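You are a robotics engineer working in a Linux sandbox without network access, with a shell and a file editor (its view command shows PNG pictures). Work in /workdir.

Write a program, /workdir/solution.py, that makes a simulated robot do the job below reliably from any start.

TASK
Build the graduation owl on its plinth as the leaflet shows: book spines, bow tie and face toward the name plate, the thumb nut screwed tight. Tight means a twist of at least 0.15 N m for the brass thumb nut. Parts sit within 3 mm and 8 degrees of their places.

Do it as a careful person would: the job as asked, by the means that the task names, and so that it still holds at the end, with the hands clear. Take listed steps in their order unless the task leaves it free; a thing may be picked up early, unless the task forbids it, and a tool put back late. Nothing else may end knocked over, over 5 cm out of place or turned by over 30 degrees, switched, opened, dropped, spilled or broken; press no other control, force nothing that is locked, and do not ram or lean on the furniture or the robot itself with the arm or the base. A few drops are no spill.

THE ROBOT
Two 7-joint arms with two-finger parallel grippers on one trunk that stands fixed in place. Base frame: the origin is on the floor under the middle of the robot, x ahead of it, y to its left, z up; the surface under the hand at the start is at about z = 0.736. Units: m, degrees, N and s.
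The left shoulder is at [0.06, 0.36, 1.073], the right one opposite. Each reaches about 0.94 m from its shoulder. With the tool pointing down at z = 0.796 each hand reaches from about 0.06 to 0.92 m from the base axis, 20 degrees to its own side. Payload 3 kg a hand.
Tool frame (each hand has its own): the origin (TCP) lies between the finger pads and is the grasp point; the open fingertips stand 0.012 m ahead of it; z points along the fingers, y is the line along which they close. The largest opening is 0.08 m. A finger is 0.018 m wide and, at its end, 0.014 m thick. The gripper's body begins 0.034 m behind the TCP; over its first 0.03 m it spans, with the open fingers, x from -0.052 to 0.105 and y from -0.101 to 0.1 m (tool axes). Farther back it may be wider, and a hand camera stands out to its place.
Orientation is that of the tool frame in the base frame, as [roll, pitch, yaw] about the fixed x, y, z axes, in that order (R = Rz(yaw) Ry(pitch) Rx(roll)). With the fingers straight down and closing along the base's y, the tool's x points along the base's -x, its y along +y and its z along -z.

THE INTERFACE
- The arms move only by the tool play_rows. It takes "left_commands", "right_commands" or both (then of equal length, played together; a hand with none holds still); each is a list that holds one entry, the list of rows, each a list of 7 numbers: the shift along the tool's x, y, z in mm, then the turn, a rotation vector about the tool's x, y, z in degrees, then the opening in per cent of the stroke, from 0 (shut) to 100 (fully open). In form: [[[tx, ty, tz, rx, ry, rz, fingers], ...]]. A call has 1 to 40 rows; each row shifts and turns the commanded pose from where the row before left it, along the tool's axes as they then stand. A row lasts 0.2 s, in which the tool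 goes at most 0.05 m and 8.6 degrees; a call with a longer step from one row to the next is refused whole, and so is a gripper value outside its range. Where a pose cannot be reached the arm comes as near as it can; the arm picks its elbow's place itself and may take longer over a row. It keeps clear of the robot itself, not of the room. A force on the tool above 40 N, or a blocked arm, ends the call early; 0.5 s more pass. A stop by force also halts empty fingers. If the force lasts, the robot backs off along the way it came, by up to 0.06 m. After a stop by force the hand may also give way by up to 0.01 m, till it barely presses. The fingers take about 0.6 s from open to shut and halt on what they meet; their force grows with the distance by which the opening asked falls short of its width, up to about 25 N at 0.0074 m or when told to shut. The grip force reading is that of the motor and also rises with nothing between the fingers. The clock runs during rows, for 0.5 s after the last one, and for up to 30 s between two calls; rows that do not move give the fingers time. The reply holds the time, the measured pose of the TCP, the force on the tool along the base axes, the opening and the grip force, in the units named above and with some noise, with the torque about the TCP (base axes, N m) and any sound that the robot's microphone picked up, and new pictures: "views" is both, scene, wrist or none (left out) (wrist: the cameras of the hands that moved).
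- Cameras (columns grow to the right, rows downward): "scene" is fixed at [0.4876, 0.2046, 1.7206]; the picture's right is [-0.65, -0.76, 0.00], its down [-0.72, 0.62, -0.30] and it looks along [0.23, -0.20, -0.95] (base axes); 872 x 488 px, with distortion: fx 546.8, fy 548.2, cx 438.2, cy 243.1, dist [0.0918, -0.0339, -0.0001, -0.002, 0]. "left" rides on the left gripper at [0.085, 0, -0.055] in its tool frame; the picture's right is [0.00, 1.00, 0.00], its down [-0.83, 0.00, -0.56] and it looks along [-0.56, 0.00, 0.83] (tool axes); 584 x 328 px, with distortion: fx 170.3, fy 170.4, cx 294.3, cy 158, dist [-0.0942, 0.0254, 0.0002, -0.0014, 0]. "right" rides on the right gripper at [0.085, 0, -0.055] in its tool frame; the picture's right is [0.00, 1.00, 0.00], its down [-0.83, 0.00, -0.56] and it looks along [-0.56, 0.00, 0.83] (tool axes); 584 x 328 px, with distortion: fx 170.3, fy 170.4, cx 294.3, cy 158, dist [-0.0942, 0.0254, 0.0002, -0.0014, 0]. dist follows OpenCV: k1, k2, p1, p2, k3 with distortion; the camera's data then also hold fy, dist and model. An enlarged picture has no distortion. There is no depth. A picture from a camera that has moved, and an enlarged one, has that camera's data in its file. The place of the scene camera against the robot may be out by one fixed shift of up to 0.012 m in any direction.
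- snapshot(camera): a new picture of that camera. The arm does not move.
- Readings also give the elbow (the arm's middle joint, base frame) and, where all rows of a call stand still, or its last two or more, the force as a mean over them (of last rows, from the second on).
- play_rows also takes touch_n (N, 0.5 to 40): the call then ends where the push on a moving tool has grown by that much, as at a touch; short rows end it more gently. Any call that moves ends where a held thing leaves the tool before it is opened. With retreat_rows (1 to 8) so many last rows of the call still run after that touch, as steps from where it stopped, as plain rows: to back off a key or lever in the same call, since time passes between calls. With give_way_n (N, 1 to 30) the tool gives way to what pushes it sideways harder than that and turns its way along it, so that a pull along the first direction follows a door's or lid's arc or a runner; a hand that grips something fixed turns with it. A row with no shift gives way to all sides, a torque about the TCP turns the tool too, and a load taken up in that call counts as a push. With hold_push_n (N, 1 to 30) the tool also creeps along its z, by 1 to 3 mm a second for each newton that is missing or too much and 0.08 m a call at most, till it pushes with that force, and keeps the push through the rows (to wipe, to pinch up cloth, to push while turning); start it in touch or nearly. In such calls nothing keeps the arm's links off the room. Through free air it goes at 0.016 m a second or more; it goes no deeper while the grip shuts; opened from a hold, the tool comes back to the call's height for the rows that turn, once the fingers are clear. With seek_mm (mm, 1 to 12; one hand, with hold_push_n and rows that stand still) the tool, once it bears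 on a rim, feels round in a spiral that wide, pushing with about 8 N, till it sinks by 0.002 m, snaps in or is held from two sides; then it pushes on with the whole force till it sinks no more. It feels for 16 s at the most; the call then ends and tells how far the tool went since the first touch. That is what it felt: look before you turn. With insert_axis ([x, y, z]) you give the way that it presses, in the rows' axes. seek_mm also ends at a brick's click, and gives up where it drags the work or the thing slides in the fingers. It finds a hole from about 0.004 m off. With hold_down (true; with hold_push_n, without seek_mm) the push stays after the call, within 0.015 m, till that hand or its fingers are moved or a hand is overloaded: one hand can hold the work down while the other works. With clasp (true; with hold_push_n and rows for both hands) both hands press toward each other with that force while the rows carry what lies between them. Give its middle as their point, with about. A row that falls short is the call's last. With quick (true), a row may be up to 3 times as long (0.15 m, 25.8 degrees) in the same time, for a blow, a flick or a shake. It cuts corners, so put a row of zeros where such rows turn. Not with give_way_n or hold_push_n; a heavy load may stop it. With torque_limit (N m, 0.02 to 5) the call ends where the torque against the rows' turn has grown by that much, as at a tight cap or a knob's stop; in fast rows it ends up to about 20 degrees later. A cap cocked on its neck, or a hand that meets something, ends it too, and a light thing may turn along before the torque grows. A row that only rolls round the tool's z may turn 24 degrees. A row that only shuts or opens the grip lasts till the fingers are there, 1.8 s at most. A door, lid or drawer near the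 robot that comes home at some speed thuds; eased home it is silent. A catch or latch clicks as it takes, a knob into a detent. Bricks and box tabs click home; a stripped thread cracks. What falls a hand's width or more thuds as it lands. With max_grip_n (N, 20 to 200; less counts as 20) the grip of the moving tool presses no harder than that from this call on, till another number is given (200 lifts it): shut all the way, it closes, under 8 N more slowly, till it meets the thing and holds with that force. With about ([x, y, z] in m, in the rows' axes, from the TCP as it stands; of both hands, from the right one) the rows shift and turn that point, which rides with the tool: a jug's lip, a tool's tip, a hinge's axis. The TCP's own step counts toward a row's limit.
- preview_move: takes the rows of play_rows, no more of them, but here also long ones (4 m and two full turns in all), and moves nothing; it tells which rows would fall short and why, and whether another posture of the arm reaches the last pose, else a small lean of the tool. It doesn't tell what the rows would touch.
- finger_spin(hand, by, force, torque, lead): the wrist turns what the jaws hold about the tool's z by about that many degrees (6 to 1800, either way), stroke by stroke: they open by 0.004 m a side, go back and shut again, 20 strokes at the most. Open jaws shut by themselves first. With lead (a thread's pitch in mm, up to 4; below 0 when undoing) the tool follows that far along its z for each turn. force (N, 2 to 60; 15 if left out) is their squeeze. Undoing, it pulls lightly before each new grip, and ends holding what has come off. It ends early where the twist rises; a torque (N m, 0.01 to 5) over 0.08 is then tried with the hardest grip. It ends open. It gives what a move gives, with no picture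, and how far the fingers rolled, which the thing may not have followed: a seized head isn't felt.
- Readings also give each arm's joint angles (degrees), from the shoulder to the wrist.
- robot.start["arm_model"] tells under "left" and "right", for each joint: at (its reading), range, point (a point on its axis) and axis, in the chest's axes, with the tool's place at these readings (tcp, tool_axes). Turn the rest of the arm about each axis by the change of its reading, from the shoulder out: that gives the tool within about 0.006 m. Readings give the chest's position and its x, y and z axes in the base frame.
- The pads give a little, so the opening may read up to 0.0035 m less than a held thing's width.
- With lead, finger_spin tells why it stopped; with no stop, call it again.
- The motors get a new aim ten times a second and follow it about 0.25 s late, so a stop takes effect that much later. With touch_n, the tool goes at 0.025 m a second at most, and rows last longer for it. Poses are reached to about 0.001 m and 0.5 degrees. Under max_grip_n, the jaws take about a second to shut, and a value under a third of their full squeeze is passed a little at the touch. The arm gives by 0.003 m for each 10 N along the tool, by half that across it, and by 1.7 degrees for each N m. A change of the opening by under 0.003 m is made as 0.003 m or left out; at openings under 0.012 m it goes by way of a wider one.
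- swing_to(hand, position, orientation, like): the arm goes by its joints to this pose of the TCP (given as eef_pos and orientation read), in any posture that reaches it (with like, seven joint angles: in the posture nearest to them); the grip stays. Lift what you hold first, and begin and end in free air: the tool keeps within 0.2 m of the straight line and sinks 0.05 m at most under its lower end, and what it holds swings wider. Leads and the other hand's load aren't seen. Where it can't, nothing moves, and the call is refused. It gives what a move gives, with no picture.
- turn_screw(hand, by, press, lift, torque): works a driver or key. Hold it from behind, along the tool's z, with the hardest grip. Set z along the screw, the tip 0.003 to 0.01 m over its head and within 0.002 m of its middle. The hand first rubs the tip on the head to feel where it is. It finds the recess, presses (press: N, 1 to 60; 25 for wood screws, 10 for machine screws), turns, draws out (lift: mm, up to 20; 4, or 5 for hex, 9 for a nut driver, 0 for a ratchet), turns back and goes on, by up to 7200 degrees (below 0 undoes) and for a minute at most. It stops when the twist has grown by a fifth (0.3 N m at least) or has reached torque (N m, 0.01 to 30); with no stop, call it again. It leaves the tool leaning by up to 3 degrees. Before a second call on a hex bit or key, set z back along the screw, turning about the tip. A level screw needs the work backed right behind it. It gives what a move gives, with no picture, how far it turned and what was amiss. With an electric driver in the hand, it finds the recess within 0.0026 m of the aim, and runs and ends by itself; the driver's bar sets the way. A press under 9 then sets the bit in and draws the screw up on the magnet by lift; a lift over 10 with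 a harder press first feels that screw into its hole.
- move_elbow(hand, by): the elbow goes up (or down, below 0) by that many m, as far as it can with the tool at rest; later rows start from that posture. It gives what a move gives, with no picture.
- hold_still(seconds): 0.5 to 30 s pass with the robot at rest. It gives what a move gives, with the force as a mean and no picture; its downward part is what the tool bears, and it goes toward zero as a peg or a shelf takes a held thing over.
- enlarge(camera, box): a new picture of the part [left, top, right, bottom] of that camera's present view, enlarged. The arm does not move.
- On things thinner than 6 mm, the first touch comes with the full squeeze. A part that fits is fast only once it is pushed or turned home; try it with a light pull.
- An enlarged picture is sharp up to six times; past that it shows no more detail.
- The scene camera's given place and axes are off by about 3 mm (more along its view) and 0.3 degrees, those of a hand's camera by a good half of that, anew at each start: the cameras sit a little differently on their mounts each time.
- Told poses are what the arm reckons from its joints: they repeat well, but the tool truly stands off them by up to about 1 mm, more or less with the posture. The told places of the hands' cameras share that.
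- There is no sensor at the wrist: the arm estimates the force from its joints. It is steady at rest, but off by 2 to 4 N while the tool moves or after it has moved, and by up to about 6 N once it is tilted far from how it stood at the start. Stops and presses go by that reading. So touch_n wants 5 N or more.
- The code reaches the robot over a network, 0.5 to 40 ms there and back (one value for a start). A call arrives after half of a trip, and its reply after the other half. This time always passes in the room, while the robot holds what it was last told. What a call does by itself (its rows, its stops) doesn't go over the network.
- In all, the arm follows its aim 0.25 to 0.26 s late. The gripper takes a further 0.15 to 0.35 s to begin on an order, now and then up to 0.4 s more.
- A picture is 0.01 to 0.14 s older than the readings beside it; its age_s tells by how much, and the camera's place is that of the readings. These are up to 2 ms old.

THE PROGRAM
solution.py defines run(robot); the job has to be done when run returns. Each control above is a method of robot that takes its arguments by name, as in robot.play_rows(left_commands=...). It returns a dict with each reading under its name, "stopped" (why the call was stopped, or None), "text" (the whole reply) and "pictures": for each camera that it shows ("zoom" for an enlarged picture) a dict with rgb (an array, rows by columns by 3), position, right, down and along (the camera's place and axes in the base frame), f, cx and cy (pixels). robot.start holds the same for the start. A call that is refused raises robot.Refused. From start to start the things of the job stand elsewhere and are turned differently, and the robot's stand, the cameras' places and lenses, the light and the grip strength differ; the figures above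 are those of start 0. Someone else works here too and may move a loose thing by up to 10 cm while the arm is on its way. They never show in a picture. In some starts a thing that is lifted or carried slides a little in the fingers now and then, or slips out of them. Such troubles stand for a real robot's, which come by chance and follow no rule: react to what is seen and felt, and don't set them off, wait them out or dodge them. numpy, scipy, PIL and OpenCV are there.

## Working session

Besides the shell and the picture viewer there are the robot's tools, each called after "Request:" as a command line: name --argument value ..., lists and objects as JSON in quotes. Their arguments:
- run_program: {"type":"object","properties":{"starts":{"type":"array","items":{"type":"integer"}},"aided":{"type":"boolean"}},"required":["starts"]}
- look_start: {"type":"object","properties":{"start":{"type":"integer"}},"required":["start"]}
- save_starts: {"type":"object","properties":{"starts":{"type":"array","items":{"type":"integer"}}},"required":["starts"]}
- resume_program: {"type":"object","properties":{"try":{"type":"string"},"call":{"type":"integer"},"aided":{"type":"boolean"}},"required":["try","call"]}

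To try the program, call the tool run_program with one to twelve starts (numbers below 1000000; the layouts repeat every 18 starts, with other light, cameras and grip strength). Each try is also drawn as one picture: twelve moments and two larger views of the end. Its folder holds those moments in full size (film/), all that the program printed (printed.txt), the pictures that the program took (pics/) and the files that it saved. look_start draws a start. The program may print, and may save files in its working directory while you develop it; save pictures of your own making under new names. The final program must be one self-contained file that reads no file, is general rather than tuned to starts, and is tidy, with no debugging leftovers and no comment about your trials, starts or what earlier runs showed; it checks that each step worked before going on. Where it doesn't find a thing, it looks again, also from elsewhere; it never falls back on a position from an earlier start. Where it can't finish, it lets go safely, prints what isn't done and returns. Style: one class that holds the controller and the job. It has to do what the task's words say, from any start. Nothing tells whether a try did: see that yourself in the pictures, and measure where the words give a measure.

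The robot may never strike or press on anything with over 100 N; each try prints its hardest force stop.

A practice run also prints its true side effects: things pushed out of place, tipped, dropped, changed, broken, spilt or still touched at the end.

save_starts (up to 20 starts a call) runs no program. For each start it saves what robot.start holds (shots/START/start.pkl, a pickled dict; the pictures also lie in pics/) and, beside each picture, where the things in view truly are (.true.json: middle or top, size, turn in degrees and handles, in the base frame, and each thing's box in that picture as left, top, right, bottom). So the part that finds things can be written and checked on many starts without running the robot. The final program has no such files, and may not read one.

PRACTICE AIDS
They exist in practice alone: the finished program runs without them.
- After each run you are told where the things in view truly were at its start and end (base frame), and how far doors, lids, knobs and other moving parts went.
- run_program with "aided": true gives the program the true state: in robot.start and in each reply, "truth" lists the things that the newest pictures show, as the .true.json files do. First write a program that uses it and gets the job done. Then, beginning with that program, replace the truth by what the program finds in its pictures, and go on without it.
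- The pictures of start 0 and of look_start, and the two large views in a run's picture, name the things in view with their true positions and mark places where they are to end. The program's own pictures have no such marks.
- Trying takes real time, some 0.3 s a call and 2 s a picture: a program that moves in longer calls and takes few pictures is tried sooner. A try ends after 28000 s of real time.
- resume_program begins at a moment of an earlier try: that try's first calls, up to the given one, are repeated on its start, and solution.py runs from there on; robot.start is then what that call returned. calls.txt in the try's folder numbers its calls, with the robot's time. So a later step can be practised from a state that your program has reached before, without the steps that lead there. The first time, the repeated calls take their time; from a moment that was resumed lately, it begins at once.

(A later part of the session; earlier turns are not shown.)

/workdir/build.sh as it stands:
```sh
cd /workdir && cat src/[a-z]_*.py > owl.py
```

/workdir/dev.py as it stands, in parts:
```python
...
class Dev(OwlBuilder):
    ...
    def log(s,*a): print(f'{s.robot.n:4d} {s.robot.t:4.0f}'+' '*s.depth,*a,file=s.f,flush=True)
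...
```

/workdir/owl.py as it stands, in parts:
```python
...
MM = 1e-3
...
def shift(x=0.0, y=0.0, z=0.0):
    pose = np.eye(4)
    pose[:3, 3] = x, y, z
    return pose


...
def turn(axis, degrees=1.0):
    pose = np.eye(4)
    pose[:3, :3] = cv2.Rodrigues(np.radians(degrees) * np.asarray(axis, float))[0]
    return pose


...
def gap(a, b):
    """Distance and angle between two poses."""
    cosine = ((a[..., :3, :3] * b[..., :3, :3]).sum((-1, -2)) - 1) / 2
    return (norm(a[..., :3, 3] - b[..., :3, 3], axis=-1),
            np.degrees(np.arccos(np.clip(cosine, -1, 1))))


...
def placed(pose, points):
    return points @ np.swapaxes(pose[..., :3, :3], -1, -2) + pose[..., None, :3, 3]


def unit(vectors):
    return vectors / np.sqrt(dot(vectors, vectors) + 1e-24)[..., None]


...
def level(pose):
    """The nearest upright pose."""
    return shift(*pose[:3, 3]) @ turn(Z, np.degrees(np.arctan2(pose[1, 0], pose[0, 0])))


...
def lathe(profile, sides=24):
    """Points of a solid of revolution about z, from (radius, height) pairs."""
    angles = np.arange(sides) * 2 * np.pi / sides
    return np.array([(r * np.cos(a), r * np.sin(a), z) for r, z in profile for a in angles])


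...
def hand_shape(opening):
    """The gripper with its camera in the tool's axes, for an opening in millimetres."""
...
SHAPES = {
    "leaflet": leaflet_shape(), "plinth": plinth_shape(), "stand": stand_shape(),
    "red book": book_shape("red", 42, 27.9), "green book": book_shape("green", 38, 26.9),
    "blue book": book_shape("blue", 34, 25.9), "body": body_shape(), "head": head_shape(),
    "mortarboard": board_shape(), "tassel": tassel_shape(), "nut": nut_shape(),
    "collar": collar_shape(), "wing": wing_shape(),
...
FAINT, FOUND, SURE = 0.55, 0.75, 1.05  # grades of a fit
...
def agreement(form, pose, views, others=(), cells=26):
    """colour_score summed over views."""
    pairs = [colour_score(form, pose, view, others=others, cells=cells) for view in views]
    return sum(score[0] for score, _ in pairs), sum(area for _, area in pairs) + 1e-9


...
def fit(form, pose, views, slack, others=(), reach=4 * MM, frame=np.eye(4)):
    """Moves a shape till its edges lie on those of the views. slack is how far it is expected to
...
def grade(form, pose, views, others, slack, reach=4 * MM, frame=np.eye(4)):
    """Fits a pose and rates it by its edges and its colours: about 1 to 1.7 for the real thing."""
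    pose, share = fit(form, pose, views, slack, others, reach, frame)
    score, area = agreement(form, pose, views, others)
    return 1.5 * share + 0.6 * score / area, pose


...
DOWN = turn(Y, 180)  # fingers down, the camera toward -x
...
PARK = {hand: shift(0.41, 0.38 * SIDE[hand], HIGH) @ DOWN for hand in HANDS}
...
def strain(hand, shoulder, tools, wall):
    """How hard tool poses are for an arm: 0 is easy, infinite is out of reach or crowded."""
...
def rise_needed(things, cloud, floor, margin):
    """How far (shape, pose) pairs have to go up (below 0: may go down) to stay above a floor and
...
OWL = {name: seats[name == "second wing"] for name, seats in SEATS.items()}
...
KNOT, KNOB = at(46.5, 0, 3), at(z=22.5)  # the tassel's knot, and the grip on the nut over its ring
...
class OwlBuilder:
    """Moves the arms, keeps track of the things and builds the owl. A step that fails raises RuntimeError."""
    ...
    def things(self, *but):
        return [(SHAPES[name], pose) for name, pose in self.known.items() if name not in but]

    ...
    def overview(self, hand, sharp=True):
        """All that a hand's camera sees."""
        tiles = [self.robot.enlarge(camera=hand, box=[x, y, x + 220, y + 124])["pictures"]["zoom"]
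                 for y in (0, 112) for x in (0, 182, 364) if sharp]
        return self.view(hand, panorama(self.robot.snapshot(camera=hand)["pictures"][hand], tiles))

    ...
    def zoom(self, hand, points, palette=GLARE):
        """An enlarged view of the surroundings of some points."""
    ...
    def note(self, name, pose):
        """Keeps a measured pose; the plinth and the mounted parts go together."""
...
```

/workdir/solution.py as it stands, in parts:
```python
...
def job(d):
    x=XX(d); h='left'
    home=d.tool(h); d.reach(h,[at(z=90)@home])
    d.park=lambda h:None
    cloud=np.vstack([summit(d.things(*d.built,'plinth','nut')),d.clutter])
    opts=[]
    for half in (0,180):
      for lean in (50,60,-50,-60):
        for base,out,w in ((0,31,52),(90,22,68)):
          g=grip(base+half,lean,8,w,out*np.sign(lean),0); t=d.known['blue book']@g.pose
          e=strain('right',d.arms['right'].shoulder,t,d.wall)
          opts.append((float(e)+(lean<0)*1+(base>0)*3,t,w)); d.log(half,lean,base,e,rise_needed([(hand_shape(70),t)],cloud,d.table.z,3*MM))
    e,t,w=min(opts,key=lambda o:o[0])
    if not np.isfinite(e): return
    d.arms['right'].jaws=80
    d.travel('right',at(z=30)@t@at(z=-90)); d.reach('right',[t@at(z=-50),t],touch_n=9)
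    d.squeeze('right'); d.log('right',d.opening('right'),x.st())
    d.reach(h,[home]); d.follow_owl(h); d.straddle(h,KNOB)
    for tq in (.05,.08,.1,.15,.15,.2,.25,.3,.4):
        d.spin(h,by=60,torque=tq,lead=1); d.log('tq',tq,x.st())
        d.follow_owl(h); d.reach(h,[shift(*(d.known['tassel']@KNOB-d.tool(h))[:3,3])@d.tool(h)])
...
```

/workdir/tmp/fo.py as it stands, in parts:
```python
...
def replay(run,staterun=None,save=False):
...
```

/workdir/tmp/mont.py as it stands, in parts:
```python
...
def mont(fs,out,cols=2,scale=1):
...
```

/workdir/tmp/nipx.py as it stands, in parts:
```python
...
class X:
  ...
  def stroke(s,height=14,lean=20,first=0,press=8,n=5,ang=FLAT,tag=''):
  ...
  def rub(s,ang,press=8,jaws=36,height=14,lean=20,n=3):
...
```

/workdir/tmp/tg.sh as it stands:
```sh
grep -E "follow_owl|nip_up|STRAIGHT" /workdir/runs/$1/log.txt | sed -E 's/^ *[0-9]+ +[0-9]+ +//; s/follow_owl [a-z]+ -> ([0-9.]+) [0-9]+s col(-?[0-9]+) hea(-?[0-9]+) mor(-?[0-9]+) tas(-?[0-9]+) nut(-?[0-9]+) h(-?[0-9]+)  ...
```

Request:
resume_program --try "044_start1013" --call 680 --aided true

```text
start 1013: the program ran to its end; ended at 1260 s after 5 calls; force stops 0; side effects: none; picture: runs/048_start1013/film.png
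truly, at the start (base frame, m): owl plinth middle [0.829, 0.19, 0.844], turned 121.0 degrees; red wooden book middle [0.621, 0.284, 0.753], turned 83.0 degrees; green wooden book middle [0.886, 0.49, 0.753], turned 16.0 degrees; blue wooden book middle [0.743, 0.407, 0.753], turned 140.0 degrees; owl body middle [0.618, 0.509, 0.771], turned -3.0 degrees; owl wing middle [0.561, -0.127, 0.769], turned 67.0 degrees; owl wing middle [0.618, 0.339, 0.769], turned 51.0 degrees; bow tie collar middle [0.744, -0.093, 0.751], turned 45.0 degrees; owl head middle [0.859, 0.024, 0.765], turned -175.0 degrees; mortarboard middle [0.595, 0.173, 0.753], turned -135.0 degrees; gold tassel middle [0.667, 0.054, 0.781], turned -69.0 degrees; brass thumb nut middle [0.682, -0.076, 0.753], turned 174.0 degrees; wing stand middle [0.634, 0.042, 0.774], turned -69.0 degrees; crayon box middle [0.6, -0.199, 0.758], turned -91.0 degrees; raisin box middle [0.603, -0.294, 0.758], turned -88.0 degrees; folded yellow t-shirt middle [0.873, -0.282, 0.78], turned -87.0 degrees
truly, at the end (base frame, m): owl plinth middle [0.67, 0.268, 0.844], turned 147.0 degrees; red wooden book middle [0.669, 0.268, 0.767], turned 147.0 degrees; green wooden book middle [0.67, 0.268, 0.783], turned 147.0 degrees; blue wooden book middle [0.67, 0.268, 0.799], turned 147.0 degrees; owl body middle [0.67, 0.269, 0.833], turned 146.0 degrees; owl wing middle [0.691, 0.255, 0.839], turned -34.0 degrees; owl wing middle [0.65, 0.283, 0.839], turned 146.0 degrees; bow tie collar middle [0.674, 0.275, 0.865], turned 146.0 degrees; owl head middle [0.672, 0.271, 0.891], turned 146.0 degrees; mortarboard middle [0.67, 0.269, 0.919], turned 56.0 degrees; gold tassel middle [0.658, 0.285, 0.917], turned 127.0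 degrees; brass thumb nut middle [0.67, 0.268, 0.941], turned -45.0 degrees; sticker box middle [0.607, -0.389, 0.758], turned -85.0 degrees; raisin box middle [0.603, -0.294, 0.758], turned -88.0 degrees; crayon box middle [0.6, -0.199, 0.758], turned -91.0 degrees; wing stand middle [0.633, 0.041, 0.774], turned -69.0 degrees
```

```bash
cd /workdir; sed -E 's/^ *[0-9]+ +[0-9]+ //; s/ +/ /g' runs/048_start1013/log.txt | cut -c1-200; cat runs/048_start1013/printed.txt | tail
```

```text
0 50 0 inf -0.03503561251286291
0 50 90 inf -0.03503561251286291
0 60 0 inf -0.027993165041940937
0 60 90 inf -0.027993165041940937
0 -50 0 inf -0.009589781398166575
0 -50 90 inf -0.009589781398166575
0 -60 0 inf 0.011102333781340956
0 -60 90 inf 0.011102333781340956
180 50 0 inf -0.03503561251286291
180 50 90 inf -0.03503561251286291
180 60 0 inf -0.027993165041940937
180 60 90 inf -0.027993165041940937
180 -50 0 inf -0.009589781398166575
180 -50 90 inf -0.009589781398166575
180 -60 0 inf 0.011102333781340956
180 -60 90 inf 0.011102333781340956
END real 10 built 10
```

```bash
cd /workdir; python3 - <<'EOF'
s=open('solution.py').read()
s=s.replace("e=strain('right',d.arms['right'].shoulder,t,d.wall)","e=-10*unit(t[:3,3]-d.arms['right'].shoulder)@t[:3,2]")
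s=s.replace("; d.log(half,lean,base,e,rise_needed([(hand_shape(70),t)],cloud,d.table.z,3*MM))","")
s=s.replace("    d.arms['right'].jaws=80\n","    d.arms['right'].jaws=80; import owl; owl.PARK['left']=shift(0.2,0.9,1.04)@DOWN\n")
open('solution.py','w').write(s)
EOF
```

```text
(no output)
```

Request:
resume_program --try "044_start1013" --call 680 --aided true

```text
start 1013: the program crashed; ended at 1271 s after 7 calls; force stops 0; side effects: ow head is still touched; picture: runs/049_start1013/film.png
truly, at the start (base frame, m): owl plinth middle [0.829, 0.19, 0.844], turned 121.0 degrees; red wooden book middle [0.621, 0.284, 0.753], turned 83.0 degrees; green wooden book middle [0.886, 0.49, 0.753], turned 16.0 degrees; blue wooden book middle [0.743, 0.407, 0.753], turned 140.0 degrees; owl body middle [0.618, 0.509, 0.771], turned -3.0 degrees; owl wing middle [0.561, -0.127, 0.769], turned 67.0 degrees; owl wing middle [0.618, 0.339, 0.769], turned 51.0 degrees; bow tie collar middle [0.744, -0.093, 0.751], turned 45.0 degrees; owl head middle [0.859, 0.024, 0.765], turned -175.0 degrees; mortarboard middle [0.595, 0.173, 0.753], turned -135.0 degrees; gold tassel middle [0.667, 0.054, 0.781], turned -69.0 degrees; brass thumb nut middle [0.682, -0.076, 0.753], turned 174.0 degrees; wing stand middle [0.634, 0.042, 0.774], turned -69.0 degrees; crayon box middle [0.6, -0.199, 0.758], turned -91.0 degrees; raisin box middle [0.603, -0.294, 0.758], turned -88.0 degrees; folded yellow t-shirt middle [0.873, -0.282, 0.78], turned -87.0 degrees
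truly, at the end (base frame, m): owl plinth middle [0.67, 0.268, 0.844], turned 147.0 degrees; red wooden book middle [0.669, 0.268, 0.767], turned 147.0 degrees; green wooden book middle [0.67, 0.268, 0.783], turned 147.0 degrees; blue wooden book middle [0.67, 0.269, 0.799], turned 147.0 degrees; owl body middle [0.67, 0.269, 0.833], turned 146.0 degrees; owl wing middle [0.691, 0.255, 0.839], turned -34.0 degrees; owl wing middle [0.65, 0.283, 0.839], turned 146.0 degrees; bow tie collar middle [0.674, 0.275, 0.865], turned 147.0 degrees; owl head middle [0.672, 0.271, 0.891], turned 147.0 degrees; mortarboard middle [0.67, 0.269, 0.919], turned 56.0 degrees; gold tassel middle [0.658, 0.285, 0.917], turned 127.0 degrees; brass thumb nut middle [0.67, 0.269, 0.941], turned -45.0 degrees; wing stand middle [0.633, 0.041, 0.774], turned -69.0 degrees; owl leaflet middle [1.011, 0.223, 0.878], turned -88.0 degrees
Traceback (most recent call last):
  File "solution.py", line 26, in run
    def run(robot): dev.run(robot,job,'/workdir/runs/044_start1013/state625.pkl')
                    ~~~~~~~^^^^^^^^^^^^^^^^^^^^^^^^^^^^^^^^^^^^^^^^^^^^^^^^^^^^^^
  File "/workdir/dev.py", line 120, in run
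    try: getattr(d,job)() if isinstance(job,str) else job(d)
                                                      ~~~^^^
  File "solution.py", line 20, in job
    d.travel('right',at(z=30)@t@at(z=-90)); d.reach('right',[t@at(z=-50),t],touch_n=9)
                                            ~~~~~~~^^^^^^^^^^^^^^^^^^^^^^^^^^^^^^^^^^^
  File "/workdir/owl.py", line 1138, in reach
    raise RuntimeError(f"the {hand} hand did not get there ({self.reading['stopped'] or 'out of reach'})")
RuntimeError: the right hand did not get there (stopped in row 5 (right hand): the force on the tool changed by as much as was asked; the commanded pose now lies on the row's line, as far along as the tool got)
```

```bash
cd /workdir; sed -E 's/^ *[0-9]+ +[0-9]+ //; s/ +/ /g' runs/049_start1013/log.txt | cut -c1-170; cat runs/049_start1013/printed.txt | tail -5
```

```text
!! play_rows ["stopped in row 5 (right hand): the force on the tool changed by as much as was asked; the commanded pose now lies on the row's line, as far along as the to
follow FAILED right (655.2,247.8,802.5 y56.7 t119.4) aim (657.8,250.4,799.1 y56.7 t120.0) [58.2, 70.7, -16.8, 57.5, 130.3, 14.8, 60.7] [-1.7, -2.0, 2.7]
END real 17 built 10
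    d.travel('right',at(z=30)@t@at(z=-90)); d.reach('right',[t@at(z=-50),t],touch_n=9)
                                            ~~~~~~~^^^^^^^^^^^^^^^^^^^^^^^^^^^^^^^^^^^
  File "/workdir/owl.py", line 1138, in reach
    raise RuntimeError(f"the {hand} hand did not get there ({self.reading['stopped'] or 'out of reach'})")
RuntimeError: the right hand did not get there (stopped in row 5 (right hand): the force on the tool changed by as much as was asked; the commanded pose now lies on the row's line, as far along as the tool got)
```

```bash
cd /workdir; sed -i "s/d.reach('right',\[t@at(z=-50),t\],touch_n=9)/d.follow('right',[t@at(z=-50),t@at(z=-8)@at(-5)],touch_n=9)/" solution.py; grep -n "follow('right'" solution.py | cut -c1-80
```

```text
20:    d.travel('right',at(z=30)@t@at(z=-90)); d.follow('right',[t@at(z=-50),t@a
```

Request:
resume_program --try "044_start1013" --call 680 --aided true

```text
start 1013: the program ran to its end; ended at 1442 s after 61 calls; force stops 0; side effects: ow book green is still touched; picture: runs/050_start1013/film.png
truly, at the start (base frame, m): owl plinth middle [0.829, 0.19, 0.844], turned 121.0 degrees; red wooden book middle [0.621, 0.284, 0.753], turned 83.0 degrees; green wooden book middle [0.886, 0.49, 0.753], turned 16.0 degrees; blue wooden book middle [0.743, 0.407, 0.753], turned 140.0 degrees; owl body middle [0.618, 0.509, 0.771], turned -3.0 degrees; owl wing middle [0.561, -0.127, 0.769], turned 67.0 degrees; owl wing middle [0.618, 0.339, 0.769], turned 51.0 degrees; bow tie collar middle [0.744, -0.093, 0.751], turned 45.0 degrees; owl head middle [0.859, 0.024, 0.765], turned -175.0 degrees; mortarboard middle [0.595, 0.173, 0.753], turned -135.0 degrees; gold tassel middle [0.667, 0.054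, 0.781], turned -69.0 degrees; brass thumb nut middle [0.682, -0.076, 0.753], turned 174.0 degrees; wing stand middle [0.634, 0.042, 0.774], turned -69.0 degrees; crayon box middle [0.6, -0.199, 0.758], turned -91.0 degrees; raisin box middle [0.603, -0.294, 0.758], turned -88.0 degrees; folded yellow t-shirt middle [0.873, -0.282, 0.78], turned -87.0 degrees
truly, at the end (base frame, m): owl plinth middle [0.67, 0.268, 0.844], turned 147.0 degrees; red wooden book middle [0.67, 0.268, 0.767], turned 147.0 degrees; green wooden book middle [0.67, 0.268, 0.783], turned 147.0 degrees; blue wooden book middle [0.671, 0.268, 0.799], turned 147.0 degrees; owl body middle [0.671, 0.268, 0.833], turned 146.0 degrees; owl wing middle [0.691, 0.255, 0.838], turned -34.0 degrees; owl wing middle [0.65, 0.282, 0.838], turned 146.0 degrees; bow tie collar middle [0.675, 0.274, 0.865], turned 146.0 degrees; owl head middle [0.672, 0.271, 0.891], turned 146.0 degrees; mortarboard middle [0.671, 0.268, 0.919], turned 55.0 degrees; gold tassel middle [0.659, 0.285, 0.917], turned 126.0 degrees; brass thumb nut middle [0.67, 0.268, 0.94], turned 85.0 degrees; wing stand middle [0.633, 0.041, 0.774], turned -69.0 degrees; owl leaflet middle [1.011, 0.223, 0.878], turned -88.0 degrees; crayon box middle [0.6, -0.199, 0.758], turned -91.0 degrees
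```

```bash
cd /workdir; sed -E 's/^ *[0-9]+ +[0-9]+ //; s/ +/ /g' runs/050_start1013/log.txt | cut -c1-140; cat runs/050_start1013/printed.txt | tail -1
```

```text
right 74.89999999999999 c-1 h-1 m-1 t-20 n168 P147
!! finger_spin ['fingers rolled: 2.0', 'strokes: 2', 'stopped: the twist at the wrist rose to the torque asked for'] [-1.3, 19.9, 10.4, 110.
tq 0.05 c-1 h-1 m-1 t-20 n165 P147
!! finger_spin ['fingers rolled: 18.0', 'strokes: 2', 'stopped: the twist at the wrist rose to the torque asked for'] [-4.1, 20.0, 13.4, 110
tq 0.08 c-1 h-1 m-1 t-21 n143 P147
!! finger_spin ['fingers rolled: 32.0', 'strokes: 2', 'stopped: the twist at the wrist rose to the torque asked for'] [-5.4, 20.1, 14.8, 111
tq 0.1 c-1 h-1 m-1 t-21 n115 P147
!! finger_spin ['fingers rolled: 37.0', 'strokes: 2', 'stopped: the twist at the wrist rose to the torque asked for'] [-6.6, 20.3, 16.1, 110
tq 0.15 c-1 h-1 m-1 t-21 n66 P147
!! finger_spin ['fingers rolled: 2.0', 'strokes: 2', 'stopped: the twist at the wrist rose to the torque asked for'] [-8.7, 20.6, 18.2, 110.
tq 0.15 c-1 h-1 m-1 t-21 n45 P147
!! finger_spin ['fingers rolled: 60.0', 'strokes: 2'] [-12.1, 21.1, 22.1, 110.6, -9.7, 50.4, -123.1]
tq 0.2 c-1 h-1 m-1 t-21 n3 P147
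!! finger_spin ['fingers rolled: 42.0', 'strokes: 2', 'stopped: the twist at the wrist rose to the torque asked for'] [-19.1, 22.6, 29.7, 11
tq 0.25 c-1 h-1 m-1 t-21 n-44 P147
!! finger_spin ['fingers rolled: 2.0', 'strokes: 2', 'stopped: the twist at the wrist rose to the torque asked for'] [-20.6, 23.0, 31.4, 110
tq 0.3 c-1 h-1 m-1 t-21 n-55 P147
!! finger_spin ['fingers rolled: 60.0', 'strokes: 2'] [-20.6, 22.9, 31.5, 110.2, -15.1, 51.1, -180.1]
tq 0.4 c-1 h-1 m-2 t-21 n-62 P147
END real 501 built 10
```

```bash
cd /workdir; grep -h nip_up runs/041_start1009/log.txt runs/042_start1009/log.txt | head -12 | cut -c1-60 | tr '\n' ';'; cat > solution.py <<'EOF'
import sys; sys.path[:0]=['/workdir','/workdir/tmp']
import dev
from nipx import X
def job(d):
    x=X(d)
    for k in range(3): x.stroke(14,-20,0,8 if k<1 else 5,n=3)
    x.rub(18,12,44,14,20)
    x.stroke(14,20,0,5,n=3)
    x.rub(18,12,44,14,20)
    for k in range(3): x.stroke(14,20,0,5,n=3)
def run(robot): dev.run(robot,job,'/workdir/runs/044_start1013/state625.pkl')
EOF
```

```text
 132 1433    nip_up left -> 0.28/0.00 59s; 146 1452    nip_up left -> 0.13/0.00 56s; 160 1471    nip_up left -> 0.32/0.00 56s; 174 1491    nip_up left -> 0.23/0.00 51s; 188 1510    nip_up left -> 0.53/0.00 54s; 202 1529    nip_up left -> 0.62/1.30 45s; 216 1548    nip_up left -> 0.31/1.60 43s; 142 1420    nip_up left -> 0.14/0.00 52s; 156 1439    nip_up left -> 0.18/0.00 55s; 170 1458    nip_up left -> 0.28/0.00 64s; 184 1477    nip_up left -> 0.21/0.00 56s; 198 1496    nip_up left -> 0.42/1.00 48s;
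```

Request:
resume_program --try "044_start1013" --call 680 --aided true

```text
start 1013: the program ran to its end; ended at 1388 s after 123 calls; force stops 0; side effects: none; picture: runs/051_start1013/film.png
truly, at the start (base frame, m): owl plinth middle [0.829, 0.19, 0.844], turned 121.0 degrees; red wooden book middle [0.621, 0.284, 0.753], turned 83.0 degrees; green wooden book middle [0.886, 0.49, 0.753], turned 16.0 degrees; blue wooden book middle [0.743, 0.407, 0.753], turned 140.0 degrees; owl body middle [0.618, 0.509, 0.771], turned -3.0 degrees; owl wing middle [0.561, -0.127, 0.769], turned 67.0 degrees; owl wing middle [0.618, 0.339, 0.769], turned 51.0 degrees; bow tie collar middle [0.744, -0.093, 0.751], turned 45.0 degrees; owl head middle [0.859, 0.024, 0.765], turned -175.0 degrees; mortarboard middle [0.595, 0.173, 0.753], turned -135.0 degrees; gold tassel middle [0.667, 0.054, 0.781], turned -69.0 degrees; brass thumb nut middle [0.682, -0.076, 0.753], turned 174.0 degrees; wing stand middle [0.634, 0.042, 0.774], turned -69.0 degrees; crayon box middle [0.6, -0.199, 0.758], turned -91.0 degrees; raisin box middle [0.603, -0.294, 0.758], turned -88.0 degrees; folded yellow t-shirt middle [0.873, -0.282, 0.78], turned -87.0 degrees
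truly, at the end (base frame, m): owl plinth middle [0.674, 0.271, 0.844], turned 134.0 degrees; red wooden book middle [0.674, 0.271, 0.767], turned 134.0 degrees; green wooden book middle [0.674, 0.271, 0.783], turned 134.0 degrees; blue wooden book middle [0.675, 0.271, 0.799], turned 135.0 degrees; owl body middle [0.675, 0.271, 0.833], turned 134.0 degrees; owl wing middle [0.692, 0.253, 0.839], turned -46.0 degrees; owl wing middle [0.657, 0.289, 0.839], turned 135.0 degrees; bow tie collar middle [0.68, 0.276, 0.865], turned 133.0 degrees; owl head middle [0.677, 0.273, 0.891], turned 132.0 degrees; mortarboard middle [0.674, 0.271, 0.919], turned 40.0 degrees; gold tassel middle [0.667, 0.291, 0.917], turned 109.0 degrees; brass thumb nut middle [0.674, 0.271, 0.941], turned 35.0 degrees; wing stand middle [0.633, 0.041, 0.774], turned -69.0 degrees; sticker box middle [0.607, -0.389, 0.758], turned -85.0 degrees; raisin box middle [0.603, -0.294, 0.758], turned -88.0 degrees; owl leaflet middle [1.011, 0.223, 0.878], turned -88.0 degrees
```

```bash
cd /workdir; sed -E 's/^ *[0-9]+ +[0-9]+ //; s/ +/ /g' runs/051_start1013/log.txt | cut -c1-220; cat runs/051_start1013/printed.txt | tail -1
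```

```text
S h14 l-20 f0 p8 24/4/35.1 21/17/23.4 | 39/19/23.0 49/19/23.0 42/21/23.0 | 18/2/35.9 dz-0.5 c-4 h-5 m-7 t-29 n117 P146
S h14 l-20 f0 p5 30/4/35.9 28/13/23.8 | 44/12/24.2 22/12/24.2 21/13/24.2 | 15/1/36.3 dz-0.1 c-4 h-5 m-7 t-28 n73 P146
S h14 l-20 f0 p5 19/4/36.3 21/14/24.2 | 16/11/24.2 15/12/24.2 20/12/24.2 | 11/2/36.3 dz-0.1 c-4 h-5 m-7 t-28 n28 P146
R 18 p12 j44 l20 7/4/44.1 -32/26/43.7 c1 h0 m-2 t-23 n32 P146 | -50/25/44.1 c6 h6 m4 t-17 n37 P146 | -38/26/44.1 c8 h7 m5 t-16 n38 P146 | c8 h7 m5 t-16 n38 P146
S h14 l20 f0 p5 -5/3/36.3 -2/14/23.8 | 9/14/23.8 11/13/23.8 10/12/23.4 | -7/1/35.5 dz-0.1 c-1 h-2 m-5 t-26 n-6 P144
R 18 p12 j44 l20 1/4/43.7 -35/28/44.1 c0 h-1 m-3 t-24 n-5 P144 | -38/26/43.7 c1 h0 m-3 t-24 n-5 P145 | -27/25/43.7 c1 h0 m-2 t-23 n-4 P145 | c1 h0 m-2 t-23 n-4 P145
S h14 l20 f0 p5 9/3/35.5 1/12/24.6 | 16/13/24.6 9/13/24.6 10/13/24.6 | -8/2/36.3 dz-0.1 c-1 h-2 m-4 t-25 n-48 P144
S h14 l20 f0 p5 3/3/36.3 -1/13/24.6 | 16/10/24.6 12/9/24.6 7/10/24.2 | -9/1/36.3 dz0.1 c-1 h-1 m-4 t-25 n-76 P137
S h14 l20 f0 p5 3/2/36.3 -9/13/23.4 | 11/11/23.0 14/11/23.0 42/11/24.2 | 3/2/36.3 dz-0.3 c-1 h-2 m-4 t-25 n-99 P134
END real 354 built 10
```

```bash
cd /workdir; cat tmp/fo.py; cat tmp/ed.py; ls runs/044_start1011/pics | tail -8
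```

```text
from case import *
import json,re,sys
def replay(run,staterun=None,save=False):
    b=restored(staterun or run,-1);d=f'/workdir/runs/{run}'
    rows=[l for l in open(d+'/log.txt') if 'follow_owl' in l and '->' in l];h=re.search(r'follow_owl (\w+)',rows[0]).group(1)
    calls=[l.split() for l in open(d+'/calls.txt') if l[0].isdigit()]
    off=int(calls[-1][0])-int(open(d+'/log.txt').readlines()[-1].split()[0])
    files=sorted(glob.glob(d+'/pics/*.json'),key=lambda f:int(f.split('/')[-1].split('_')[0]));files=[f for f in files if '.true' not in f]
    pc=[int(c[0]) for c in calls if c[-1] in('snapshot','enlarge')];F=dict(zip(pc[::-1],files[::-1]))
    P=lambda f:pic(dict(json.load(open(f)),file=f[:-4]+'png'))
    b.owl=owl_shape(b.built);b.known['nut']=b.known['plinth']@OWL['nut'];a=b.arms[h];out=[];ims=[]
    for l in rows:
        n=int(l.split()[0])+off;w,z=P(F[n-1]),P(F[n])
        cam=np.eye(4);cam[:3]=np.transpose([w[k] for k in ("right","down","along","position")]);tool=cam@inv(a.mount)
        mk=lambda p,pal:make_view(p,tool[:3,:3]@a.offset,[(fingers_shape(34),tool)],a.tint,pal)
        V=[mk(panorama(w),PALETTE),mk(dict(z,rgb=unclipped(z['rgb'])),GLARE)]
        b.overview=lambda *x,**k:V[0];b.zoom=lambda *x,**k:V[1];t=time.time()
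        o=b.follow_owl(h);T=int(re.search(r'tas(-?\d+)',l).group(1));M=int(re.search(r'mor(-?\d+)',l).group(1))
        out.append(f"o{o:.0f}:{rotvec(b.built['tassel'])[2]-T:.1f}")
        if save: ims+=[draw(v,[(b.owl,b.known['plinth']),(SHAPES['tassel'],b.known['tassel'])]) for v in V]
    print(run,' '.join(out),f'{time.time()-t:.1f}s',flush=True);return ims
if __name__=='__main__':
    ims=replay('041_start1009','037_start1009',True)
    mont([cv2.resize(i,(584,300)) for k in(2,3,10) for i in ims[2*k:2*k+2]],'m.jpg',2)
    if len(sys.argv)>1:
        for s in (1008,1009,1010,1014,1015): replay(f'037_start{s}')
import os
os.chdir('/workdir/src')
def sub(f,a,b):
    s=open(f).read(); assert a in s,(f,a); open(f,'w').write(s.replace(a,b))
def between(f,a,b,new):
    s=open(f).read(); i=s.index(a); j=s.index(b,i+1) if b else len(s); open(f,'w').write(s[:i]+new+s[j:])
def build(): os.system('sh /workdir/build.sh')
990_zoom.json
990_zoom.png
991_zoom.json
991_zoom.png
993_zoom.json
993_zoom.png
996_zoom.json
996_zoom.png
```

```bash
cd /workdir; cp -r src tmp/src_044; cd tmp; cat > fo2.py <<'EOF'
import fo
from fo import *
import owl
def follow_owl(self, hand):
        before, tassel, nut = self.known["plinth"], self.known["tassel"], [(SHAPES["nut"], self.known["nut"])]
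        views = [self.overview(hand, sharp=False), self.zoom(hand, placed(tassel, lathe([(50, 0)]) * MM))]
        swing = max(range(-180, 180, 4), key=lambda yaw: agreement(SHAPES["tassel"], tassel @ turn(Z, yaw), views, nut,
                                                                   50)[0] / MM ** 2 - abs(yaw) / 3)
        guesses = [before @ turn(Z, swing + yaw) for yaw in range(-88, 90, 4)]
        guess = max(guesses, key=lambda pose: agreement(self.owl, pose, views, nut, 50)[0])
        self.note("plinth", level(fit(self.owl, guess, views, (4, 4, 0.1, 0.1, 0.1, 5), nut, 6 * MM)[0]))
        p,sh=fit(SHAPES["plinth"], self.known["plinth"], views, (0.3, 0.3, 0.1, 0.1, 0.1, 5), self.things("plinth"), 6 * MM)
        self.note("plinth", level(p))
        self.known["nut"] = self.known["plinth"] @ OWL["nut"]
        tassel = shift(*(self.known["tassel"] - tassel)[:3, 3]) @ level(tassel) @ turn(Z, swing)
        quality, seen = grade(SHAPES["tassel"], tassel, views, self.things("tassel"), (2, 2, 1, 0.1, 0.1, 4))
        if quality > FOUND:
            x, y, _ = (inv(tassel) @ seen @ KNOT)[:3, 3]
            self.note("tassel", tassel @ turn(Z, np.degrees(np.arctan2(y, x))))
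        return gap(before, self.known["plinth"])[1]
R=['044_start1011','044_start1017','044_start1013','037_start1008']
for r in R[:2]: replay(r)
owl.OwlBuilder.follow_owl=follow_owl
for r in R: ims=replay(r,None,True); 
ims=replay(R[0],None,True)
mont([cv2.resize(i,(584,300)) for k in(-3,-1) for i in ims[2*k:2*k+2 or None]],'m.jpg',2)
EOF
python3 fo2.py
```

```text
044_start1011 o1:-0.5 o0:0.5 o0:0.3 o7:-0.7 o2:-0.7 o0:0.2 o1:0.2 o1:0.2 o0:0.7 o3:0.7 o0:0.7 o0:0.7 o0:-0.1 o3:0.9 o0:0.5 o0:1.1 o4:5.1 o2:3.6 o0:3.5 o3:4.8 o0:5.7 o1:5.8 o3:4.4 2.5s
044_start1017 o2:1.2 o2:1.5 o0:1.5 o0:-0.1 o1:0.6 o7:1.6 o1:0.9 o5:1.3 o0:0.2 o4:1.7 o0:1.6 o0:1.0 o0:0.1 o1:0.1 o0:-0.0 o0:-0.1 o3:2.6 o1:1.5 o0:1.6 o1:3.4 o1:1.2 o2:2.5 o1:1.8 o0:0.9 2.8s
044_start1011 o0:-0.5 o1:0.5 o0:0.3 o7:-0.7 o1:-0.7 o1:0.5 o3:0.5 o2:0.4 o0:0.3 o3:0.3 o0:0.3 o0:0.3 o0:-0.1 o2:-1.6 o0:0.6 o0:0.3 o0:-0.2 o0:0.5 o0:0.6 o0:-0.8 o0:0.2 o0:0.0 o4:-0.5 2.4s
044_start1017 o3:1.0 o2:1.2 o0:1.5 o0:-0.5 o1:0.8 o7:1.5 o1:0.6 o5:1.4 o0:-0.1 o3:1.2 o0:1.3 o0:0.4 o0:-0.1 o1:-0.5 o0:-0.6 o0:-0.8 o1:0.0 o1:-0.3 o0:-0.3 o0:0.6 o0:-0.1 o1:-0.4 o0:0.4 o0:-0.4 2.4s
044_start1013 o11:-0.5 o0:-0.4 o4:-0.8 o0:-0.8 o3:-0.8 o1:-0.9 o0:-1.3 o0:-0.8 o1:-0.7 o0:-1.1 o1:-0.7 o4:-0.6 o0:-0.3 o1:-1.2 o4:-1.1 2.5s
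037_start1008 o3:-0.9 o7:-1.3 o0:4.7 o5:-1.7 o12:-1.2 o4:-0.2 o0:-0.2 o0:1.3 o0:-0.7 o0:0.4 o0:1.4 o0:1.4 o1:-1.2 o1:-1.2 o0:-2.2 o0:-1.8 2.4s
044_start1011 o0:-0.5 o1:0.5 o0:0.3 o7:-0.7 o1:-0.7 o1:0.5 o3:0.5 o2:0.4 o0:0.3 o3:0.3 o0:0.3 o0:0.3 o0:-0.1 o2:-1.6 o0:0.6 o0:0.3 o0:-0.2 o0:0.5 o0:0.6 o0:-0.8 o0:0.2 o0:0.0 o4:-0.5 2.3s
```

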